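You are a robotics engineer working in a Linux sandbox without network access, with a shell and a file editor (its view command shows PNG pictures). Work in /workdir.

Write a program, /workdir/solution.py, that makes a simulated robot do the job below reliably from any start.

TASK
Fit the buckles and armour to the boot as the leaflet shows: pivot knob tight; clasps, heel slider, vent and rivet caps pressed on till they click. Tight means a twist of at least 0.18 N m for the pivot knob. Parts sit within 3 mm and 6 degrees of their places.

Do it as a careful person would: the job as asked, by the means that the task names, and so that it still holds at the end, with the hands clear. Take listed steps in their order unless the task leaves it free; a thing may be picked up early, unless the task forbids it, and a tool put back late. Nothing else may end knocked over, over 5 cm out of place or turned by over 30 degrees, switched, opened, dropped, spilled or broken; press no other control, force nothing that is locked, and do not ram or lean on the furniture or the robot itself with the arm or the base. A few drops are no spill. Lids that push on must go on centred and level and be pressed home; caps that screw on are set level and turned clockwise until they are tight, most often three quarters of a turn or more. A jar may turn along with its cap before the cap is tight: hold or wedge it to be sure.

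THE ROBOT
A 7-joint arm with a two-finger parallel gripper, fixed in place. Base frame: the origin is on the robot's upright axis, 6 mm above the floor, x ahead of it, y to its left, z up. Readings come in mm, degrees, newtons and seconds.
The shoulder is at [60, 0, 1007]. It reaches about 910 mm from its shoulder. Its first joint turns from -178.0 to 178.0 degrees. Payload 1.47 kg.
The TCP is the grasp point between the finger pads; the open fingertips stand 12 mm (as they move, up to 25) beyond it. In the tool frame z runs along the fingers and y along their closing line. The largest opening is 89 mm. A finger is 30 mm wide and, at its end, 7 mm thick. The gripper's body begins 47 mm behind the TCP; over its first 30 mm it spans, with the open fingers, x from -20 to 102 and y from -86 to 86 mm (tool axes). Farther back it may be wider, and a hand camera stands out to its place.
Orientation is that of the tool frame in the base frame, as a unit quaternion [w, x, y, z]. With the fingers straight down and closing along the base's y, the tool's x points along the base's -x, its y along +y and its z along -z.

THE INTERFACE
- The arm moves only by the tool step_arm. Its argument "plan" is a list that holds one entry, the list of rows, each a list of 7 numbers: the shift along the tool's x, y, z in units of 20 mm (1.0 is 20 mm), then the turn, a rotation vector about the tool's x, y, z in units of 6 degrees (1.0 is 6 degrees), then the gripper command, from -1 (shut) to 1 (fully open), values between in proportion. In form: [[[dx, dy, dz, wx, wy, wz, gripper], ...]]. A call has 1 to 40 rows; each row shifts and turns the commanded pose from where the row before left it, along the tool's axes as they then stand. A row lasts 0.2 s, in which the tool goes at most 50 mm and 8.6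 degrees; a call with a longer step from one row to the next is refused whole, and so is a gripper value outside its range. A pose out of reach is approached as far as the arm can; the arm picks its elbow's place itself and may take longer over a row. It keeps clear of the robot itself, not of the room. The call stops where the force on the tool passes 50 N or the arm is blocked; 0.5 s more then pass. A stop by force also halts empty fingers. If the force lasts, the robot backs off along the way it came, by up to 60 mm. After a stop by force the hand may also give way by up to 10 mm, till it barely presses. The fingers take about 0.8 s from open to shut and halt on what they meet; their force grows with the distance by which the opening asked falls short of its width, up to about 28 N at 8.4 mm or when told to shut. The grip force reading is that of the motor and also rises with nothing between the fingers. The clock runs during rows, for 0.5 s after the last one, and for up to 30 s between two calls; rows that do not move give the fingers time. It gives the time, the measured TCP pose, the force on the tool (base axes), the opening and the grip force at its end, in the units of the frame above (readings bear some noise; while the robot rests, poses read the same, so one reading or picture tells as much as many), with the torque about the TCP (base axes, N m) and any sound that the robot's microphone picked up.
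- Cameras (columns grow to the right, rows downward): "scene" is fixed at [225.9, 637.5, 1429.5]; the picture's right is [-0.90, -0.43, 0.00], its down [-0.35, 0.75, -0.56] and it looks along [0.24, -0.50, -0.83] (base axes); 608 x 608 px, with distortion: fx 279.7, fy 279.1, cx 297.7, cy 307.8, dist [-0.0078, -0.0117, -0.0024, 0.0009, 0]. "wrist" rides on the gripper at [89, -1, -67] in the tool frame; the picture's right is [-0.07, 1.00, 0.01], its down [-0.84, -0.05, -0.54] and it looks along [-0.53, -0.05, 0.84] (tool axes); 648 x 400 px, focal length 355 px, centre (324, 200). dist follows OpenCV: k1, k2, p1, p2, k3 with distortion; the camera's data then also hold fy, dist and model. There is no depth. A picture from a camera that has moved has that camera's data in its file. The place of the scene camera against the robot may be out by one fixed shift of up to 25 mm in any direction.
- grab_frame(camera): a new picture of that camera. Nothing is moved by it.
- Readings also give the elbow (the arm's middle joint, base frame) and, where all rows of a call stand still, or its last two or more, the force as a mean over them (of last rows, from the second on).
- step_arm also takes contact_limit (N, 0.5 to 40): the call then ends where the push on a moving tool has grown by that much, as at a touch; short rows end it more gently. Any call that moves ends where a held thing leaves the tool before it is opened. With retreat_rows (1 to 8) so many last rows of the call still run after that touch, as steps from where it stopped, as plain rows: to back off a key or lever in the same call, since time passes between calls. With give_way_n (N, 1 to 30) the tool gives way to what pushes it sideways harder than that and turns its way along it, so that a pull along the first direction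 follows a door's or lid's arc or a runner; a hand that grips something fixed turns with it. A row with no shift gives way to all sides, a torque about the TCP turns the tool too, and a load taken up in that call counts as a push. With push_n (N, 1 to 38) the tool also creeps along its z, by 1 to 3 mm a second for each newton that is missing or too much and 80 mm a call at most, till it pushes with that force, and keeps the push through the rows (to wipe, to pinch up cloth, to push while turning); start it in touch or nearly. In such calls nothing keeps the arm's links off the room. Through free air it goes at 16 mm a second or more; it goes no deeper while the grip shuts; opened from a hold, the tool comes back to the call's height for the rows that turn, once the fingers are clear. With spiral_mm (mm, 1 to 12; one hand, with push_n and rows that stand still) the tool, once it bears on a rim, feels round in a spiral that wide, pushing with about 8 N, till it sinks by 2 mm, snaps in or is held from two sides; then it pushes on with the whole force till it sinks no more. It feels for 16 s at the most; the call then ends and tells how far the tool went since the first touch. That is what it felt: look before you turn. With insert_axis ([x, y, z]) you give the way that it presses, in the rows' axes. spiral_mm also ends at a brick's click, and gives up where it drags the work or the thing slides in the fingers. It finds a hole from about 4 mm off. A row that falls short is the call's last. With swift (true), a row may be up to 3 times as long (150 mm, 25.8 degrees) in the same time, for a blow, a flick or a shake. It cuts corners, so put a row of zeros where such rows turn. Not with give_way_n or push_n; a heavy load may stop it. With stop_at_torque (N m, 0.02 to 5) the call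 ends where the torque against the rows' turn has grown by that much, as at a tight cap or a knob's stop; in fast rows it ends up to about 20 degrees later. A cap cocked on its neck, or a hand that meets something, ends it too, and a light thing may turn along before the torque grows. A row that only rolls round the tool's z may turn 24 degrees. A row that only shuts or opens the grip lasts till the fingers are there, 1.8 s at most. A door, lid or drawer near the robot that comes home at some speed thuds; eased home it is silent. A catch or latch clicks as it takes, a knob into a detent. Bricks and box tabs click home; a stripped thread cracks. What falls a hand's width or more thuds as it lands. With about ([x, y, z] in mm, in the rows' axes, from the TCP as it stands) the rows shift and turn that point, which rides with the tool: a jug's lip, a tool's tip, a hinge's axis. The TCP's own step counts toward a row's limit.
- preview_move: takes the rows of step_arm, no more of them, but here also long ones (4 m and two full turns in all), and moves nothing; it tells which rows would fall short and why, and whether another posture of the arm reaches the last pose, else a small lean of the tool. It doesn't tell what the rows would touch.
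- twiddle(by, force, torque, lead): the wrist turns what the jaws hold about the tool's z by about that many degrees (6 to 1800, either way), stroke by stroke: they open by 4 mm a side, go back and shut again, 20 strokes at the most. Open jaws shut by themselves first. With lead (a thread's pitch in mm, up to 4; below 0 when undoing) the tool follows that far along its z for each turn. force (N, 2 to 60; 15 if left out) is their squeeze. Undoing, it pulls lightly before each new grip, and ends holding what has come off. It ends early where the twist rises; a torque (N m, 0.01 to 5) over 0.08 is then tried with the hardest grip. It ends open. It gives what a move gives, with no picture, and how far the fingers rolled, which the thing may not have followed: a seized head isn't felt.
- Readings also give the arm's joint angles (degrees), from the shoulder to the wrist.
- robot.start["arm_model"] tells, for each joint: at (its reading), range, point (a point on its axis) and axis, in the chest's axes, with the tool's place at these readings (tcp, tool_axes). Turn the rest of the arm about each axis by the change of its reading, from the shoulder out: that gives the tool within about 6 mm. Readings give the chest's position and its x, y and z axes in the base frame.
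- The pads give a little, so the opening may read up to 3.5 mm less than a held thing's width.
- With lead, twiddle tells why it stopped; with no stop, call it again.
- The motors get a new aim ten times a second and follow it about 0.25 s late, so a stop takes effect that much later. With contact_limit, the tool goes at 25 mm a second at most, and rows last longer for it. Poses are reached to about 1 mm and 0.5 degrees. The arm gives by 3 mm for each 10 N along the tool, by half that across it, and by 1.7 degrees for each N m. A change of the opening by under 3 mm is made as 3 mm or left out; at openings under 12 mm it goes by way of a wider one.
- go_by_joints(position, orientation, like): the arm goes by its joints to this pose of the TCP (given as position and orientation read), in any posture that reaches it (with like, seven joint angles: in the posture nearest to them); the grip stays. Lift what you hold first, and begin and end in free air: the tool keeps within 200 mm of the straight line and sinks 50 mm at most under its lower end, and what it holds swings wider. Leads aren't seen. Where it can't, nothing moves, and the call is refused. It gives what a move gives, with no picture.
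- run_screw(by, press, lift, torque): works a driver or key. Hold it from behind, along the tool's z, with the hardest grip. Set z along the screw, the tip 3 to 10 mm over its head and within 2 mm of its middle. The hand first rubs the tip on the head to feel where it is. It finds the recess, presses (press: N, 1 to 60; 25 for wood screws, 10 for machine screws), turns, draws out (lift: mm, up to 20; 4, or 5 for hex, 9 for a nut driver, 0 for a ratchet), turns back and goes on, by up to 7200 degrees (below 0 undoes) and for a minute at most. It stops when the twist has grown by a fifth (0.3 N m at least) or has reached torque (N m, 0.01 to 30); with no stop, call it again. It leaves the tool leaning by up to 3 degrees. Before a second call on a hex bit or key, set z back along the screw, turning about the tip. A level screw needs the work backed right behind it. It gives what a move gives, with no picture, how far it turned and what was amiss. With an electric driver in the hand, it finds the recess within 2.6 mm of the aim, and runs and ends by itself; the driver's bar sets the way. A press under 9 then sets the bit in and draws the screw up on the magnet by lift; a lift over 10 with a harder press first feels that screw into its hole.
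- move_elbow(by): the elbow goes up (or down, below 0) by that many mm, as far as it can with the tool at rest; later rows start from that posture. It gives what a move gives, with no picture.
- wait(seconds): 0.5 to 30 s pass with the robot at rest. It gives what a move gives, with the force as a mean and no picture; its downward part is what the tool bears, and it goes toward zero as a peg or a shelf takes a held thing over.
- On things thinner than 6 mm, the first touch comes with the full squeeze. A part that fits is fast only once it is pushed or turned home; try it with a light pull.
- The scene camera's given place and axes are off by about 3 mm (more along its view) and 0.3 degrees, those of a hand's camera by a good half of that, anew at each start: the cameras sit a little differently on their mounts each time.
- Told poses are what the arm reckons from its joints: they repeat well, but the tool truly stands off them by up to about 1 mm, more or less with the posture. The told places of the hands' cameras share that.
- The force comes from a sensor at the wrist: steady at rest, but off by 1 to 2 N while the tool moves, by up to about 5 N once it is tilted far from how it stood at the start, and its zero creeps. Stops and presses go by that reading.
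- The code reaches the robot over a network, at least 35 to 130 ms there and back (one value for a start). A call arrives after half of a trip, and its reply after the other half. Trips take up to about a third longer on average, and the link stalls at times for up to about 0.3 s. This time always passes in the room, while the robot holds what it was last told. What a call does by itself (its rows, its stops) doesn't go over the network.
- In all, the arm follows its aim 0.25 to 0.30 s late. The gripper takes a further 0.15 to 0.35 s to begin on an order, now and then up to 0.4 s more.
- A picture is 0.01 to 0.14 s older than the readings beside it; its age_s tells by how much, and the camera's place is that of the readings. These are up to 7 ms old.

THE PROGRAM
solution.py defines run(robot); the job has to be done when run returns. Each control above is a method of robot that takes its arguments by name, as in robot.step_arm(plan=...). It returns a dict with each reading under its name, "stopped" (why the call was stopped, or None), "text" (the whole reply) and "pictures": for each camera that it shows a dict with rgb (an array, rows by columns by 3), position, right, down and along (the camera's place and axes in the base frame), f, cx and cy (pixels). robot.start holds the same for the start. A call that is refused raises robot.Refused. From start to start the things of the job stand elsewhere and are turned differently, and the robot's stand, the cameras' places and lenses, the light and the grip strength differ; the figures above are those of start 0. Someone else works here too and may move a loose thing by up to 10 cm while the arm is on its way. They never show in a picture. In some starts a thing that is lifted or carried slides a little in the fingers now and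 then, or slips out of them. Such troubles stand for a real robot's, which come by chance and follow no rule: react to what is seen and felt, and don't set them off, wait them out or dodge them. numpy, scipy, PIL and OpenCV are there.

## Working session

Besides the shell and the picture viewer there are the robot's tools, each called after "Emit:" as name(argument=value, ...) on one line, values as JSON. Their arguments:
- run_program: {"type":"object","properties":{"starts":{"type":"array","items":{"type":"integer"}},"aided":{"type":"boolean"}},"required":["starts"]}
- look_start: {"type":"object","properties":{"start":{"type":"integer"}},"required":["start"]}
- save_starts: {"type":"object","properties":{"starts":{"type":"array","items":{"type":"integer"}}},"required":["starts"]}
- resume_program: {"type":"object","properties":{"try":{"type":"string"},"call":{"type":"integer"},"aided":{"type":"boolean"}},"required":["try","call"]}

Start 0 reads:
clock: 0.0
position: [369.1, -75.8, 1095.8]
orientation: [0.001, -0.001, 1.0, 0.0]
force: [0.0, 0.0, 0.0]
ft_torque: [0.0, 0.0, 0.0]
gripper_width: 88.8
finger_force: 0.0
joint angles: [-104.6, -66.0, 43.6, 119.3, 43.0, 112.2, 115.9]
elbow: [159.1, 234.9, 1161.2]
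chest position: [-0.0, 0.2, 1006.9]
chest axes: [[1.0, 0.0001, 0.0], [-0.0001, 1.0, 0.0], [0.0, 0.0, 1.0]]
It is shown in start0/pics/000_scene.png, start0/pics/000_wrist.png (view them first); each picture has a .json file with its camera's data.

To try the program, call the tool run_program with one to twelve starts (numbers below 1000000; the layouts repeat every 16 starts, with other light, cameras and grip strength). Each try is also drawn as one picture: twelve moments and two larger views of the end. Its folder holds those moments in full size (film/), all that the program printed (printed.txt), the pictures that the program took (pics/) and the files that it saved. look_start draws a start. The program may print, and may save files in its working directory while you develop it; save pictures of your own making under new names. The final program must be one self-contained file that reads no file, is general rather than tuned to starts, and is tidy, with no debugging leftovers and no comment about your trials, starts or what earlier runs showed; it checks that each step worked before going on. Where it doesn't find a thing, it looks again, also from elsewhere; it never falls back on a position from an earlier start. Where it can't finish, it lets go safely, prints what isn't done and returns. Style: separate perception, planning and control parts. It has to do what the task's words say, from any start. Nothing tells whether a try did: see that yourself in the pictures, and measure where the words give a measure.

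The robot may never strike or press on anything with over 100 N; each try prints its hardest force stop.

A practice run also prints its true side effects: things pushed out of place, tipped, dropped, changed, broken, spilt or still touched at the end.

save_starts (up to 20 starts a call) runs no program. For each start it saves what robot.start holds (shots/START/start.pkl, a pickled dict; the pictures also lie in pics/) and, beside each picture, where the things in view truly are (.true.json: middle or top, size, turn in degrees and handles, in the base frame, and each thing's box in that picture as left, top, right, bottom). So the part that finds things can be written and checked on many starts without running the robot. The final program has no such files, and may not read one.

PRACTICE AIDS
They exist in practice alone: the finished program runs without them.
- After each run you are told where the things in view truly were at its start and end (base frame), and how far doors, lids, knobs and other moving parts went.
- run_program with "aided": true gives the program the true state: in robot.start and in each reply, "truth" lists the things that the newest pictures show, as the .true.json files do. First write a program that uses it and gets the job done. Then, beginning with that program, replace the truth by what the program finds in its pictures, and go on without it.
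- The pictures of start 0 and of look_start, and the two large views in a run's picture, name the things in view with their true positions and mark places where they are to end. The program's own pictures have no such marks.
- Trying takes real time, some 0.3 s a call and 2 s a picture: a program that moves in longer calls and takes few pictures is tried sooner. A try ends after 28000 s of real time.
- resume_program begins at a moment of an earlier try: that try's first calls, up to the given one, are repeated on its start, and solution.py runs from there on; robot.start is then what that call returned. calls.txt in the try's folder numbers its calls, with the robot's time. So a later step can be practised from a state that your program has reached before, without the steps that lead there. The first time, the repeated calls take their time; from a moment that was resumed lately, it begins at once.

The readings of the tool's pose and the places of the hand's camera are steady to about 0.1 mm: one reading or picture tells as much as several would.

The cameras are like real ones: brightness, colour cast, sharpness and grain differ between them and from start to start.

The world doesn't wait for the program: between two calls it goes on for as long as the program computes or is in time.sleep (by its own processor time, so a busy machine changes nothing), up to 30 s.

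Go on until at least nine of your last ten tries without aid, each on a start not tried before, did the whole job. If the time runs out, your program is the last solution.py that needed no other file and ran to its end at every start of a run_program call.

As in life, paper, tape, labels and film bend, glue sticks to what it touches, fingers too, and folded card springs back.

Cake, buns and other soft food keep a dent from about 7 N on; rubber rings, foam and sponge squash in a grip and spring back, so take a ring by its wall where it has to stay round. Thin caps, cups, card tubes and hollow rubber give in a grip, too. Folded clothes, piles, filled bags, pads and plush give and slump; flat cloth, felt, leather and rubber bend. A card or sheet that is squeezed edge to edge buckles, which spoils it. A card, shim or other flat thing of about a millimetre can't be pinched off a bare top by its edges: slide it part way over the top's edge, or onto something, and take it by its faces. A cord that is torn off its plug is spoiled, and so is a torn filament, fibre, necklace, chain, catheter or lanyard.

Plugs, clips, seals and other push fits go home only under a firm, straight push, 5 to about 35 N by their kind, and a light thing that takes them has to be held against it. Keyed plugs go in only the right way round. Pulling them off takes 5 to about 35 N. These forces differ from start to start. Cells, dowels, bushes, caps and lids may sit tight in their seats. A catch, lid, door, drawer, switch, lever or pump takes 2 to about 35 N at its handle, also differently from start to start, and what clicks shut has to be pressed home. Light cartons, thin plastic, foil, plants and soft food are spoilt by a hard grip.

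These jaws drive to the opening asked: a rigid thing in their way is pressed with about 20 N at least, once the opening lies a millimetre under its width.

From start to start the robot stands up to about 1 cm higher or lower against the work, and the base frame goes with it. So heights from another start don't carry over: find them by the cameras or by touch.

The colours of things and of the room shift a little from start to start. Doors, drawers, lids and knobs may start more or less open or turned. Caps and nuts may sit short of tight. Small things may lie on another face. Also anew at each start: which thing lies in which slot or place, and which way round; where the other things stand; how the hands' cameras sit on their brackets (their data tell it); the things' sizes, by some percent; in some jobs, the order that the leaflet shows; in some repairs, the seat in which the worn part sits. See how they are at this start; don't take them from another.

```bash
cd /workdir; ls -laR . | head -50; cat start0/pics/*.json; nproc; python3 -c "import cv2, numpy, scipy; print(cv2.__version__, numpy.__version__, scipy.__version__)"
```

```text
.:
total 16
drwxr-xr-x  4 agent agent 4096 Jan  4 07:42 .
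drwxr-xr-x 22 root  root  4096 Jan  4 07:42 ..
drwxr-xr-x  2 agent agent 4096 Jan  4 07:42 pics
drwxr-xr-x  3 agent agent 4096 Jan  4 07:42 start0

./pics:
total 8
drwxr-xr-x 2 agent agent 4096 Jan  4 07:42 .
drwxr-xr-x 4 agent agent 4096 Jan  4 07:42 ..

./start0:
total 12
drwxr-xr-x 3 agent agent 4096 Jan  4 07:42 .
drwxr-xr-x 4 agent agent 4096 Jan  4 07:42 ..
drwxr-xr-x 2 agent agent 4096 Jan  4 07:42 pics

./start0/pics:
total 728
drwxr-xr-x 2 agent agent   4096 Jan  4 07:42 .
drwxr-xr-x 3 agent agent   4096 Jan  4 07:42 ..
-rw-r--r-- 1 agent agent    277 Jan  1  1970 000_scene.json
-rw-r--r-- 1 agent agent 425246 Jan  1  1970 000_scene.png
-rw-r--r-- 1 agent agent    197 Jan  1  1970 000_wrist.json
-rw-r--r-- 1 agent agent 299192 Jan  1  1970 000_wrist.png
{"position": [225.9, 637.5, 1429.5], "right": [-0.9045, -0.4264, 0.0], "down": [-0.3544, 0.7517, -0.5562], "along": [0.2372, -0.5031, -0.8311], "f": 279.7, "cx": 297.7, "cy": 307.8, "fy": 279.1, "dist": [-0.0078, -0.0117, -0.0024, 0.0009, 0], "model": "radial", "age_s": 0.061}{"position": [279.3, -76.5, 1163.6], "right": [0.065, 0.9978, -0.0135], "down": [0.8419, -0.0475, 0.5375], "along": [0.5356, -0.0463, -0.8432], "f": 355.1, "cx": 324.0, "cy": 200.0, "age_s": 0.083}2
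4.12.0 2.3.5 1.16.1
```

View /workdir/start0/pics/000_scene.png

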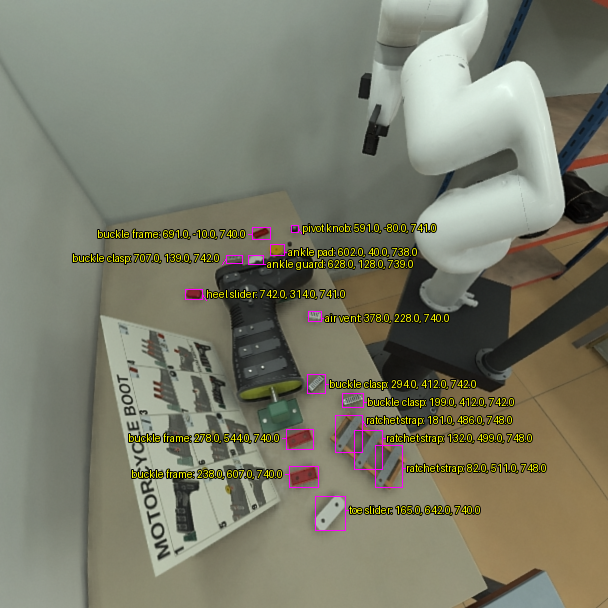

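View /workdir/start0/pics/000_wrist.png

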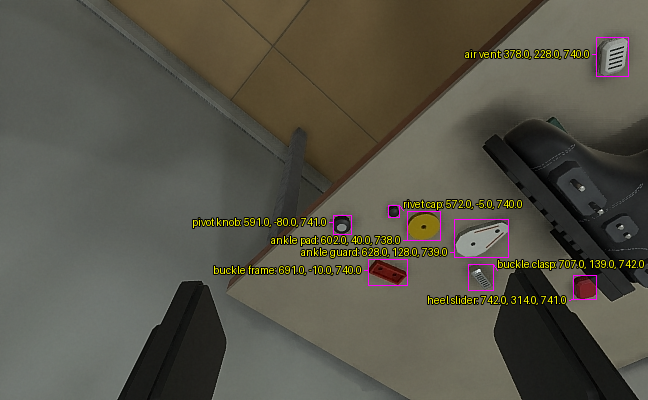

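Emit:
save_starts(starts=[0,1,2,3,4,5,6,7,8,9,10,11,12,13,14,15])

```text
shots/0: start.pkl, pics/000_scene.true.json, pics/000_wrist.true.json
shots/1: start.pkl, pics/000_scene.true.json, pics/000_wrist.true.json
shots/2: start.pkl, pics/000_scene.true.json, pics/000_wrist.true.json
shots/3: start.pkl, pics/000_scene.true.json, pics/000_wrist.true.json
shots/4: start.pkl, pics/000_scene.true.json, pics/000_wrist.true.json
shots/5: start.pkl, pics/000_scene.true.json, pics/000_wrist.true.json
shots/6: start.pkl, pics/000_scene.true.json, pics/000_wrist.true.json
shots/7: start.pkl, pics/000_scene.true.json, pics/000_wrist.true.json
shots/8: start.pkl, pics/000_scene.true.json, pics/000_wrist.true.json
shots/9: start.pkl, pics/000_scene.true.json, pics/000_wrist.true.json
shots/10: start.pkl, pics/000_scene.true.json, pics/000_wrist.true.json
shots/11: start.pkl, pics/000_scene.true.json, pics/000_wrist.true.json
shots/12: start.pkl, pics/000_scene.true.json, pics/000_wrist.true.json
shots/13: start.pkl, pics/000_scene.true.json, pics/000_wrist.true.json
shots/14: start.pkl, pics/000_scene.true.json, pics/000_wrist.true.json
shots/15: start.pkl, pics/000_scene.true.json, pics/000_wrist.true.json
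```

```bash
cd /workdir; ls -R shots | head -30; cat shots/0/pics/*scene*.true.json
```

```text
shots:
0
1
10
11
12
13
14
15
2
3
4
5
6
7
8
9

shots/0:
pics
start.pkl

shots/0/pics:
000_scene.json
000_scene.png
000_scene.true.json
000_wrist.json
000_wrist.png
000_wrist.true.json

{"time_s": 0.0, "things": [{"name": "ratchet strap", "centre": [82.0, 511.0, 748.0], "size": [17.0, 94.0, 5.0], "yaw": -14.0, "tilt": 0, "foot_top_z": [745.0, 752.0], "box": [375, 445, 402, 487]}, {"name": "buckle frame", "centre": [691.0, -10.0, 740.0], "size": [24.0, 56.0, 11.0], "yaw": -32.0, "tilt": 0, "foot_top_z": [734.0, 745.0], "box": [252, 227, 270, 239]}, {"name": "ratchet strap", "centre": [132.0, 499.0, 748.0], "size": [17.0, 94.0, 5.0], "yaw": -14.0, "tilt": 0, "foot_top_z": [745.0, 752.0], "box": [354, 430, 382, 469]}, {"name": "buckle frame", "centre": [238.0, 607.0, 740.0], "size": [24.0, 56.0, 11.0], "yaw": -50.0, "tilt": 0, "foot_top_z": [734.0, 745.0], "box": [289, 466, 318, 487]}, {"name": "ratchet strap", "centre": [181.0, 486.0, 748.0], "size": [17.0, 94.0, 5.0], "yaw": -14.0, "tilt": 0, "foot_top_z": [745.0, 752.0], "box": [335, 415, 362, 452]}, {"name": "buckle frame", "centre": [278.0, 544.0, 740.0], "size": [24.0, 56.0, 11.0], "yaw": -45.0, "tilt": 0, "foot_top_z": [734.0, 745.0], "box": [286, 429, 313, 449]}, {"name": "ankle pad", "centre": [602.0, 40.0, 738.0], "size": [47.0, 47.0, 8.0], "yaw": -40.0, "tilt": 0, "foot_top_z": [734.0, 742.0], "box": [270, 244, 284, 255]}, {"name": "ankle guard", "centre": [628.0, 128.0, 739.0], "size": [81.0, 50.0, 9.0], "yaw": -54.0, "tilt": 0, "foot_top_z": [734.0, 743.0], "box": [248, 255, 263, 264]}, {"name": "toe slider", "centre": [165.0, 642.0, 740.0], "size": [26.0, 70.0, 11.0], "yaw": -23.0, "tilt": 0, "foot_top_z": [734.0, 745.0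], "box": [315, 496, 345, 530]}, {"name": "buckle clasp", "centre": [199.0, 412.0, 742.0], "size": [16.0, 48.0, 16.0], "yaw": -47.0, "tilt": 0, "foot_top_z": [734.0, 750.0], "box": [342, 393, 363, 407]}, {"name": "buckle clasp", "centre": [294.0, 412.0, 742.0], "size": [16.0, 48.0, 16.0], "yaw": -20.0, "tilt": 0, "foot_top_z": [734.0, 750.0], "box": [307, 374, 325, 393]}, {"name": "buckle clasp", "centre": [707.0, 139.0, 742.0], "size": [16.0, 48.0, 16.0], "yaw": -55.0, "tilt": 0, "foot_top_z": [734.0, 750.0], "box": [226, 255, 242, 263]}, {"name": "pivot knob", "centre": [591.0, -80.0, 741.0], "size": [26.0, 26.0, 14.0], "yaw": -60.0, "tilt": 0, "foot_top_z": [734.0, 748.0], "box": [291, 225, 298, 232]}, {"name": "heel slider", "centre": [742.0, 314.0, 741.0], "size": [29.0, 45.0, 13.0], "yaw": -71.0, "tilt": 0, "foot_top_z": [734.0, 748.0], "box": [185, 289, 202, 299]}, {"name": "air vent", "centre": [378.0, 228.0, 740.0], "size": [25.0, 37.0, 12.0], "yaw": -76.0, "tilt": 0, "foot_top_z": [734.0, 746.0], "box": [308, 311, 321, 321]}, {"name": "rivet cap", "centre": [572.0, -5.0, 740.0], "size": [15.0, 15.0, 11.0], "yaw": -45.0, "tilt": 0, "foot_top_z": [734.0, 745.0]}]}
```

```bash
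cd /workdir; python3 -c "
import pickle, json
s=pickle.load(open('shots/0/start.pkl','rb'))
for k,v in s.items():
    if k=='pictures':
        for c,p in v.items(): print(c,{a:(b if a!='rgb' else b.shape) for a,b in p.items()})
    else: print(k,':',v)
for i in range(16):
    s=pickle.load(open(f'shots/{i}/start.pkl','rb'))
    print('---',i,s['position'],s['pictures']['scene']['position'],s['pictures']['scene']['along'],s['pictures']['scene']['f'],s['pictures']['wrist']['f'],s['pictures']['wrist']['position'])
    t=json.load(open(f'shots/{i}/pics/000_scene.true.json'))
    if i<4:
      for x in sorted(t['things'],key=lambda x:x['name']): print('  ',x)
    else: print(len(t['things']))
"; cat shots/0/pics/000_wrist.true.json
```

```text
stopped : None
text : clock: 0.0
position: [369.1, -75.8, 1095.8]
orientation: [0.001, -0.001, 1.0, 0.0]
force: [0.0, 0.0, 0.0]
ft_torque: [0.0, 0.0, 0.0]
gripper_width: 88.8
finger_force: 0.0
joint angles: [-104.6, -66.0, 43.6, 119.3, 43.0, 112.2, 115.9]
elbow: [159.1, 234.9, 1161.2]
chest position: [-0.0, 0.2, 1006.9]
chest axes: [[1.0, 0.0001, 0.0], [-0.0001, 1.0, 0.0], [0.0, 0.0, 1.0]]
clock : 0.0
position : [369.1, -75.8, 1095.8]
orientation : [0.001, -0.001, 1.0, 0.0]
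force : [0.0, 0.0, 0.0]
ft_torque : [0.0, 0.0, 0.0]
gripper_width : 88.8
finger_force : 0.0
joint angles : [-104.6, -66.0, 43.6, 119.3, 43.0, 112.2, 115.9]
elbow : [159.1, 234.9, 1161.2]
chest position : [-0.0, 0.2, 1006.9]
chest axes : [[1.0, 0.0001, 0.0], [-0.0001, 1.0, 0.0], [0.0, 0.0, 1.0]]
scene {'position': array([ 225.9,  637.5, 1429.5]), 'right': array([-0.9045, -0.4264,  0.    ]), 'down': array([-0.3544,  0.7517, -0.5562]), 'along': array([ 0.2372, -0.5031, -0.8311]), 'f': 279.7, 'cx': 297.7, 'cy': 307.8, 'fy': 279.1, 'dist': array([-0.0078, -0.0117, -0.0024,  0.0009,  0.    ]), 'model': 'radial', 'age_s': 0.061, 'rgb': (608, 608, 3)}
wrist {'position': array([ 279.3,  -76.5, 1163.6]), 'right': array([ 0.065 ,  0.9978, -0.0135]), 'down': array([ 0.8419, -0.0475,  0.5375]), 'along': array([ 0.5356, -0.0463, -0.8432]), 'f': 355.1, 'cx': 324.0, 'cy': 200.0, 'age_s': 0.083, 'rgb': (400, 648, 3)}
arm_model : {'at': [-104.6, -66.05, 43.64, 119.29, 43.01, 112.21, 115.92], 'range': [[-175.0, 175.0], [-116.0, 118.0], [-175.0, 175.0], [-3.0, 181.0], [-175.0, 175.0], [-95.0, 178.0], [-175.0, 175.0]], 'point': [[60.0, 0.0, 0.0], [60.0, 0.0, 0.0], [127.5, 259.1, 118.9], [158.7, 235.1, 153.7], [335.5, -7.6, 335.7], [335.5, -7.6, 335.7], [368.9, -75.9, 238.8]], 'axis': [[0.0, 0.0, 1.0], [0.9677, -0.252, 0.0], [0.2303, 0.8844, 0.406], [0.771, 0.0887, -0.6307], [0.4052, -0.8323, 0.3783], [0.8989, 0.4381, 0.001], [0.0011, 0.0001, -1.0]], 'slides': [False, False, False, False, False, False, False], 'tcp': [369.1, -75.9, 89.0], 'tool_axes': [[-1.0, -0.0012, -0.0011], [-0.0012, 1.0, 0.0001], [0.0011, 0.0001, -1.0]]}
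--- 0 [369.1, -75.8, 1095.8] [ 225.9  637.5 1429.5] [ 0.2372 -0.5031 -0.8311] 279.7 355.1 [ 279.3  -76.5 1163.6]
   {'name': 'air vent', 'centre': [378.0, 228.0, 740.0], 'size': [25.0, 37.0, 12.0], 'yaw': -76.0, 'tilt': 0, 'foot_top_z': [734.0, 746.0], 'box': [308, 311, 321, 321]}
   {'name': 'ankle guard', 'centre': [628.0, 128.0, 739.0], 'size': [81.0, 50.0, 9.0], 'yaw': -54.0, 'tilt': 0, 'foot_top_z': [734.0, 743.0], 'box': [248, 255, 263, 264]}
   {'name': 'ankle pad', 'centre': [602.0, 40.0, 738.0], 'size': [47.0, 47.0, 8.0], 'yaw': -40.0, 'tilt': 0, 'foot_top_z': [734.0, 742.0], 'box': [270, 244, 284, 255]}
   {'name': 'buckle clasp', 'centre': [199.0, 412.0, 742.0], 'size': [16.0, 48.0, 16.0], 'yaw': -47.0, 'tilt': 0, 'foot_top_z': [734.0, 750.0], 'box': [342, 393, 363, 407]}
   {'name': 'buckle clasp', 'centre': [294.0, 412.0, 742.0], 'size': [16.0, 48.0, 16.0], 'yaw': -20.0, 'tilt': 0, 'foot_top_z': [734.0, 750.0], 'box': [307, 374, 325, 393]}
   {'name': 'buckle clasp', 'centre': [707.0, 139.0, 742.0], 'size': [16.0, 48.0, 16.0], 'yaw': -55.0, 'tilt': 0, 'foot_top_z': [734.0, 750.0], 'box': [226, 255, 242, 263]}
   {'name': 'buckle frame', 'centre': [691.0, -10.0, 740.0], 'size': [24.0, 56.0, 11.0], 'yaw': -32.0, 'tilt': 0, 'foot_top_z': [734.0, 745.0], 'box': [252, 227, 270, 239]}
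   {'name': 'buckle frame', 'centre': [238.0, 607.0, 740.0], 'size': [24.0, 56.0, 11.0], 'yaw': -50.0, 'tilt': 0, 'foot_top_z': [734.0, 745.0], 'box': [289, 466, 318, 487]}
   {'name': 'buckle frame', 'centre': [278.0, 544.0, 740.0], 'size': [24.0, 56.0, 11.0], 'yaw': -45.0, 'tilt': 0, 'foot_top_z': [734.0, 745.0], 'box': [286, 429, 313, 449]}
   {'name': 'heel slider', 'centre': [742.0, 314.0, 741.0], 'size': [29.0, 45.0, 13.0], 'yaw': -71.0, 'tilt': 0, 'foot_top_z': [734.0, 748.0], 'box': [185, 289, 202, 299]}
   {'name': 'pivot knob', 'centre': [591.0, -80.0, 741.0], 'size': [26.0, 26.0, 14.0], 'yaw': -60.0, 'tilt': 0, 'foot_top_z': [734.0, 748.0], 'box': [291, 225, 298, 232]}
   {'name': 'ratchet strap', 'centre': [82.0, 511.0, 748.0], 'size': [17.0, 94.0, 5.0], 'yaw': -14.0, 'tilt': 0, 'foot_top_z': [745.0, 752.0], 'box': [375, 445, 402, 487]}
   {'name': 'ratchet strap', 'centre': [132.0, 499.0, 748.0], 'size': [17.0, 94.0, 5.0], 'yaw': -14.0, 'tilt': 0, 'foot_top_z': [745.0, 752.0], 'box': [354, 430, 382, 469]}
   {'name': 'ratchet strap', 'centre': [181.0, 486.0, 748.0], 'size': [17.0, 94.0, 5.0], 'yaw': -14.0, 'tilt': 0, 'foot_top_z': [745.0, 752.0], 'box': [335, 415, 362, 452]}
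   {'name': 'rivet cap', 'centre': [572.0, -5.0, 740.0], 'size': [15.0, 15.0, 11.0], 'yaw': -45.0, 'tilt': 0, 'foot_top_z': [734.0, 745.0]}
   {'name': 'toe slider', 'centre': [165.0, 642.0, 740.0], 'size': [26.0, 70.0, 11.0], 'yaw': -23.0, 'tilt': 0, 'foot_top_z': [734.0, 745.0], 'box': [315, 496, 345, 530]}
--- 1 [400.3, 231.0, 1050.0] [ 224.8 -481.5 1447.2] [ 0.1909  0.7384 -0.6468] 328.9 314.5 [ 309.2  232.  1117.5]
   {'name': 'air vent', 'centre': [434.0, 242.0, 753.0], 'size': [25.0, 36.0, 12.0], 'yaw': 174.0, 'tilt': 0, 'foot_top_z': [747.0, 759.0], 'box': [291, 324, 301, 334]}
   {'name': 'ankle guard', 'centre': [646.0, 56.0, 752.0], 'size': [80.0, 49.0, 9.0], 'yaw': -76.0, 'tilt': 0, 'foot_top_z': [747.0, 756.0], 'box': [374, 349, 399, 372]}
   {'name': 'ankle pad', 'centre': [472.0, 24.0, 751.0], 'size': [46.0, 46.0, 8.0], 'yaw': -56.0, 'tilt': 0, 'foot_top_z': [747.0, 755.0], 'box': [322, 374, 340, 389]}
   {'name': 'buckle clasp', 'centre': [169.0, 399.0, 755.0], 'size': [16.0, 48.0, 15.0], 'yaw': -38.0, 'tilt': 0, 'foot_top_z': [747.0, 763.0], 'box': [200, 304, 213, 316]}
   {'name': 'buckle clasp', 'centre': [286.0, 372.0, 755.0], 'size': [16.0, 48.0, 15.0], 'yaw': -20.0, 'tilt': 0, 'foot_top_z': [747.0, 763.0], 'box': [239, 304, 247, 316]}
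   {'name': 'buckle clasp', 'centre': [809.0, 119.0, 755.0], 'size': [16.0, 48.0, 15.0], 'yaw': -179.0, 'tilt': 0, 'foot_top_z': [747.0, 763.0], 'box': [419, 328, 432, 342]}
   {'name': 'buckle frame', 'centre': [160.0, 627.0, 753.0], 'size': [24.0, 55.0, 10.0], 'yaw': -18.0, 'tilt': 0, 'foot_top_z': [747.0, 758.0], 'box': [196, 269, 207, 279]}
   {'name': 'buckle frame', 'centre': [228.0, 671.0, 753.0], 'size': [24.0, 55.0, 10.0], 'yaw': -69.0, 'tilt': 0, 'foot_top_z': [747.0, 758.0], 'box': [210, 261, 226, 270]}
   {'name': 'buckle frame', 'centre': [757.0, -59.0, 753.0], 'size': [24.0, 55.0, 10.0], 'yaw': -42.0, 'tilt': 0, 'foot_top_z': [747.0, 758.0], 'box': [437, 374, 451, 394]}
   {'name': 'heel slider', 'centre': [582.0, 92.0, 754.0], 'size': [29.0, 44.0, 13.0], 'yaw': 173.0, 'tilt': 0, 'foot_top_z': [747.0, 761.0], 'box': [353, 348, 367, 362]}
   {'name': 'pivot knob', 'centre': [676.0, 196.0, 754.0], 'size': [26.0, 26.0, 13.0], 'yaw': -31.0, 'tilt': 0, 'foot_top_z': [747.0, 761.0], 'box': [370, 321, 379, 330]}
   {'name': 'ratchet strap', 'centre': [75.0, 532.0, 762.0], 'size': [17.0, 93.0, 5.0], 'yaw': -36.0, 'tilt': 0, 'foot_top_z': [758.0, 765.0], 'box': [168, 282, 187, 297]}
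   {'name': 'ratchet strap', 'centre': [113.0, 504.0, 762.0], 'size': [17.0, 93.0, 5.0], 'yaw': -36.0, 'tilt': 0, 'foot_top_z': [758.0, 765.0], 'box': [180, 284, 197, 301]}
   {'name': 'ratchet strap', 'centre': [150.0, 477.0, 762.0], 'size': [17.0, 93.0, 5.0], 'yaw': -36.0, 'tilt': 0, 'foot_top_z': [758.0, 765.0], 'box': [191, 288, 208, 304]}
   {'name': 'rivet cap', 'centre': [544.0, -44.0, 753.0], 'size': [15.0, 15.0, 11.0], 'yaw': -75.0, 'tilt': 0, 'foot_top_z': [747.0, 758.0], 'box': [364, 393, 370, 400]}
   {'name': 'toe slider', 'centre': [248.0, 484.0, 753.0], 'size': [26.0, 69.0, 10.0], 'yaw': -34.0, 'tilt': 0, 'foot_top_z': [747.0, 758.0], 'box': [220, 285, 235, 299]}
--- 2 [446.9, 64.3, 1142.2] [ 231.6 -480.2 1281. ] [ 0.4661  0.795  -0.3882] 253.4 300.1 [ 352.9   65.7 1212.1]
   {'name': 'air vent', 'centre': [621.0, 87.0, 741.0], 'size': [25.0, 36.0, 12.0], 'yaw': -1.0, 'tilt': 0, 'foot_top_z': [735.0, 747.0], 'box': [312, 352, 322, 361]}
   {'name': 'ankle guard', 'centre': [665.0, 4.0, 739.0], 'size': [79.0, 49.0, 9.0], 'yaw': 20.0, 'tilt': 0, 'foot_top_z': [735.0, 743.0], 'box': [334, 358, 354, 375]}
   {'name': 'ankle pad', 'centre': [560.0, 60.0, 739.0], 'size': [45.0, 45.0, 8.0], 'yaw': -37.0, 'tilt': 0, 'foot_top_z': [735.0, 742.0], 'box': [298, 362, 313, 373]}
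   {'name': 'buckle clasp', 'centre': [385.0, 342.0, 742.0], 'size': [16.0, 47.0, 15.0], 'yaw': -45.0, 'tilt': 0, 'foot_top_z': [735.0, 750.0], 'box': [221, 333, 231, 344]}
   {'name': 'buckle clasp', 'centre': [313.0, 380.0, 742.0], 'size': [16.0, 47.0, 15.0], 'yaw': -67.0, 'tilt': 0, 'foot_top_z': [735.0, 750.0], 'box': [197, 334, 210, 343]}
   {'name': 'buckle clasp', 'centre': [442.0, 311.0, 742.0], 'size': [16.0, 47.0, 15.0], 'yaw': -61.0, 'tilt': 0, 'foot_top_z': [735.0, 750.0], 'box': [237, 333, 249, 343]}
   {'name': 'buckle frame', 'centre': [678.0, 135.0, 740.0], 'size': [24.0, 55.0, 10.0], 'yaw': -81.0, 'tilt': 0, 'foot_top_z': [735.0, 745.0], 'box': [315, 338, 332, 349]}
   {'name': 'buckle frame', 'centre': [237.0, 613.0, 740.0], 'size': [24.0, 55.0, 10.0], 'yaw': -30.0, 'tilt': 0, 'foot_top_z': [735.0, 745.0], 'box': [170, 313, 182, 321]}
   {'name': 'buckle frame', 'centre': [280.0, 568.0, 740.0], 'size': [24.0, 55.0, 10.0], 'yaw': -68.0, 'tilt': 0, 'foot_top_z': [735.0, 745.0], 'box': [180, 315, 195, 324]}
   {'name': 'heel slider', 'centre': [372.0, 666.0, 741.0], 'size': [28.0, 44.0, 13.0], 'yaw': -40.0, 'tilt': 0, 'foot_top_z': [735.0, 748.0], 'box': [201, 302, 208, 308]}
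   {'name': 'pivot knob', 'centre': [558.0, -62.0, 741.0], 'size': [26.0, 26.0, 13.0], 'yaw': -36.0, 'tilt': 0, 'foot_top_z': [735.0, 748.0], 'box': [322, 388, 332, 398]}
   {'name': 'ratchet strap', 'centre': [166.0, 543.0, 749.0], 'size': [17.0, 92.0, 5.0], 'yaw': -59.0, 'tilt': 0, 'foot_top_z': [745.0, 752.0], 'box': [146, 321, 169, 334]}
   {'name': 'ratchet strap', 'centre': [190.0, 503.0, 749.0], 'size': [17.0, 92.0, 5.0], 'yaw': -59.0, 'tilt': 0, 'foot_top_z': [745.0, 752.0], 'box': [153, 324, 177, 337]}
   {'name': 'ratchet strap', 'centre': [214.0, 463.0, 749.0], 'size': [17.0, 92.0, 5.0], 'yaw': -59.0, 'tilt': 0, 'foot_top_z': [745.0, 752.0], 'box': [161, 327, 183, 341]}
   {'name': 'rivet cap', 'centre': [611.0, -111.0, 740.0], 'size': [15.0, 15.0, 11.0], 'yaw': -13.0, 'tilt': 0, 'foot_top_z': [735.0, 746.0], 'box': [351, 394, 357, 401]}
   {'name': 'toe slider', 'centre': [745.0, -62.0, 740.0], 'size': [26.0, 68.0, 10.0], 'yaw': -35.0, 'tilt': 0, 'foot_top_z': [735.0, 745.0], 'box': [372, 361, 384, 379]}
--- 3 [335.0, 404.1, 1136.8] [ 222.7 -478.6 1291.7] [ 0.1105  0.859  -0.5   ] 298.8 309.8 [ 244.1  408.8 1201.4]
   {'name': 'air vent', 'centre': [834.0, 201.0, 754.0], 'size': [25.0, 37.0, 12.0], 'yaw': -28.0, 'tilt': 0, 'foot_top_z': [748.0, 760.0], 'box': [479, 345, 489, 355]}
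   {'name': 'ankle guard', 'centre': [674.0, 124.0, 752.0], 'size': [82.0, 50.0, 9.0], 'yaw': 7.0, 'tilt': 0, 'foot_top_z': [748.0, 757.0], 'box': [434, 363, 462, 377]}
   {'name': 'ankle pad', 'centre': [576.0, 94.0, 752.0], 'size': [47.0, 47.0, 8.0], 'yaw': -71.0, 'tilt': 0, 'foot_top_z': [748.0, 756.0], 'box': [410, 374, 429, 389]}
   {'name': 'buckle clasp', 'centre': [268.0, 422.0, 756.0], 'size': [17.0, 49.0, 16.0], 'yaw': -36.0, 'tilt': 0, 'foot_top_z': [748.0, 764.0], 'box': [289, 321, 301, 331]}
   {'name': 'buckle clasp', 'centre': [359.0, 397.0, 756.0], 'size': [17.0, 49.0, 16.0], 'yaw': -56.0, 'tilt': 0, 'foot_top_z': [748.0, 764.0], 'box': [316, 323, 329, 333]}
   {'name': 'buckle clasp', 'centre': [319.0, 254.0, 756.0], 'size': [17.0, 49.0, 16.0], 'yaw': -26.0, 'tilt': 0, 'foot_top_z': [748.0, 764.0], 'box': [311, 347, 321, 360]}
   {'name': 'buckle frame', 'centre': [112.0, 637.0, 753.0], 'size': [24.0, 57.0, 11.0], 'yaw': -87.0, 'tilt': 0, 'foot_top_z': [748.0, 759.0], 'box': [246, 299, 261, 305]}
   {'name': 'buckle frame', 'centre': [224.0, 619.0, 753.0], 'size': [24.0, 57.0, 11.0], 'yaw': -46.0, 'tilt': 0, 'foot_top_z': [748.0, 759.0], 'box': [274, 298, 288, 306]}
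   {'name': 'buckle frame', 'centre': [267.0, 553.0, 753.0], 'size': [24.0, 57.0, 11.0], 'yaw': -40.0, 'tilt': 0, 'foot_top_z': [748.0, 759.0], 'box': [285, 304, 299, 314]}
   {'name': 'heel slider', 'centre': [696.0, 222.0, 755.0], 'size': [29.0, 45.0, 13.0], 'yaw': -46.0, 'tilt': 0, 'foot_top_z': [748.0, 761.0], 'box': [432, 344, 445, 356]}
   {'name': 'pivot knob', 'centre': [679.0, 27.0, 755.0], 'size': [26.0, 26.0, 14.0], 'yaw': -37.0, 'tilt': 0, 'foot_top_z': [748.0, 762.0], 'box': [463, 390, 476, 400]}
   {'name': 'ratchet strap', 'centre': [76.0, 552.0, 763.0], 'size': [18.0, 95.0, 5.0], 'yaw': -34.0, 'tilt': 0, 'foot_top_z': [759.0, 766.0], 'box': [233, 304, 251, 317]}
   {'name': 'ratchet strap', 'centre': [115.0, 525.0, 763.0], 'size': [18.0, 95.0, 5.0], 'yaw': -34.0, 'tilt': 0, 'foot_top_z': [759.0, 766.0], 'box': [243, 307, 261, 319]}
   {'name': 'ratchet strap', 'centre': [155.0, 499.0, 763.0], 'size': [18.0, 95.0, 5.0], 'yaw': -34.0, 'tilt': 0, 'foot_top_z': [759.0, 766.0], 'box': [254, 309, 272, 322]}
   {'name': 'rivet cap', 'centre': [663.0, -55.0, 754.0], 'size': [15.0, 15.0, 11.0], 'yaw': -75.0, 'tilt': 0, 'foot_top_z': [748.0, 759.0], 'box': [478, 417, 487, 424]}
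   {'name': 'toe slider', 'centre': [765.0, 45.0, 753.0], 'size': [26.0, 70.0, 11.0], 'yaw': -40.0, 'tilt': 0, 'foot_top_z': [748.0, 759.0], 'box': [489, 377, 502, 397]}
--- 4 [401.3, 230.5, 1064.5] [ 231.7 -487.5 1285.1] [ 0.4661  0.4998 -0.73  ] 256.0 294.2 [ 313.2  226.2 1129.8]
16
--- 5 [400.7, 133.8, 1133.0] [ 228.4 -477.6 1299.1] [ 0.3358  0.8954 -0.2925] 292.8 340.9 [ 316.1  137.5 1201.7]
16
--- 6 [214.6, 383.8, 1087.5] [ 227.4 -477.6 1452.2] [ 0.2977  0.8947 -0.3331] 281.6 294.0 [ 122.6  384.5 1156.1]
16
--- 7 [471.0, 251.4, 1138.0] [ 223.5 -478.6 1292.9] [ 0.141   0.8535 -0.5017] 244.4 325.0 [ 381.   251.2 1208.7]
16
--- 8 [386.1, -65.1, 1141.7] [ 219.9 -483.8 1434.5] [-0.006   0.6477 -0.7619] 298.0 354.2 [ 300.8  -62.1 1210.3]
16
--- 9 [248.6, -304.3, 1055.4] [ 398.6 -490.4 1266.7] [-0.0575  0.3819 -0.9224] 212.4 324.2 [ 165.6 -303.9 1121.5]
16
--- 10 [-15.0, -465.2, 1061.0] [ 217.8 -643.7 1439.1] [-0.0871  0.2496 -0.9644] 282.3 349.0 [-104.1 -464.2 1128.8]
16
--- 11 [389.9, -43.8, 1070.1] [ 229.9 -480.2 1451.3] [ 0.3947  0.7936 -0.4631] 271.1 313.0 [ 304.   -48.6 1137.2]
16
--- 12 [291.3, 395.6, 1092.2] [ 223.4 -482.  1436.6] [ 0.1364  0.7218 -0.6785] 299.2 361.9 [ 208.9  402.2 1158.9]
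16
--- 13 [346.1, 160.2, 1068.1] [  57.5  639.7 1433.6] [ 0.3013 -0.4127 -0.8596] 301.5 316.8 [ 258.1  160.8 1135.1]
16
--- 14 [401.4, 175.2, 1143.2] [ 223.8 -478.6 1291.8] [ 0.1508  0.8555 -0.4954] 318.0 336.7 [ 314.5  169.8 1210.9]
16
--- 15 [195.2, 454.3, 1085.7] [ 226.7 -481.  1277. ] [ 0.2666  0.7635 -0.5882] 289.4 320.0 [ 106.3  453.3 1153.8]
16
{"time_s": 0.0, "things": [{"name": "ratchet strap", "centre": [82.0, 511.0, 748.0], "size": [17.0, 94.0, 5.0], "yaw": -14.0, "tilt": 0, "foot_top_z": [745.0, 752.0]}, {"name": "buckle frame", "centre": [691.0, -10.0, 740.0], "size": [24.0, 56.0, 11.0], "yaw": -32.0, "tilt": 0, "foot_top_z": [734.0, 745.0], "box": [368, 259, 407, 285]}, {"name": "ratchet strap", "centre": [132.0, 499.0, 748.0], "size": [17.0, 94.0, 5.0], "yaw": -14.0, "tilt": 0, "foot_top_z": [745.0, 752.0]}, {"name": "buckle frame", "centre": [238.0, 607.0, 740.0], "size": [24.0, 56.0, 11.0], "yaw": -50.0, "tilt": 0, "foot_top_z": [734.0, 745.0]}, {"name": "ratchet strap", "centre": [181.0, 486.0, 748.0], "size": [17.0, 94.0, 5.0], "yaw": -14.0, "tilt": 0, "foot_top_z": [745.0, 752.0]}, {"name": "buckle frame", "centre": [278.0, 544.0, 740.0], "size": [24.0, 56.0, 11.0], "yaw": -45.0, "tilt": 0, "foot_top_z": [734.0, 745.0]}, {"name": "ankle pad", "centre": [602.0, 40.0, 738.0], "size": [47.0, 47.0, 8.0], "yaw": -40.0, "tilt": 0, "foot_top_z": [734.0, 742.0], "box": [407, 211, 440, 240]}, {"name": "ankle guard", "centre": [628.0, 128.0, 739.0], "size": [81.0, 50.0, 9.0], "yaw": -54.0, "tilt": 0, "foot_top_z": [734.0, 743.0], "box": [454, 219, 508, 257]}, {"name": "toe slider", "centre": [165.0, 642.0, 740.0], "size": [26.0, 70.0, 11.0], "yaw": -23.0, "tilt": 0, "foot_top_z": [734.0, 745.0]}, {"name": "buckle clasp", "centre": [199.0, 412.0, 742.0], "size":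 [16.0, 48.0, 16.0], "yaw": -47.0, "tilt": 0, "foot_top_z": [734.0, 750.0]}, {"name": "buckle clasp", "centre": [294.0, 412.0, 742.0], "size": [16.0, 48.0, 16.0], "yaw": -20.0, "tilt": 0, "foot_top_z": [734.0, 750.0]}, {"name": "buckle clasp", "centre": [707.0, 139.0, 742.0], "size": [16.0, 48.0, 16.0], "yaw": -55.0, "tilt": 0, "foot_top_z": [734.0, 750.0], "box": [468, 264, 493, 290]}, {"name": "pivot knob", "centre": [591.0, -80.0, 741.0], "size": [26.0, 26.0, 14.0], "yaw": -60.0, "tilt": 0, "foot_top_z": [734.0, 748.0], "box": [333, 215, 351, 234]}, {"name": "heel slider", "centre": [742.0, 314.0, 741.0], "size": [29.0, 45.0, 13.0], "yaw": -71.0, "tilt": 0, "foot_top_z": [734.0, 748.0], "box": [573, 275, 596, 299]}, {"name": "air vent", "centre": [378.0, 228.0, 740.0], "size": [25.0, 37.0, 12.0], "yaw": -76.0, "tilt": 0, "foot_top_z": [734.0, 746.0], "box": [596, 37, 628, 76]}, {"name": "rivet cap", "centre": [572.0, -5.0, 740.0], "size": [15.0, 15.0, 11.0], "yaw": -45.0, "tilt": 0, "foot_top_z": [734.0, 745.0], "box": [388, 205, 399, 217]}]}
```

```bash
cd /workdir; mkdir -p v; python3 -c "
import cv2, numpy as np
ims=[cv2.imread(f'shots/{i}/pics/000_scene.png') for i in range(16)]
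for k in range(2):
  cv2.imwrite(f'v/sc{k}.png',np.vstack([np.hstack(ims[k*8+r*4:k*8+r*4+4]) for r in range(2)]))
im=ims[0]
cv2.imwrite('v/a.png',cv2.resize(im[190:600,80:430],None,fx=3.5,fy=3.5,interpolation=cv2.INTER_CUBIC))
"
```

```text
(no output)
```

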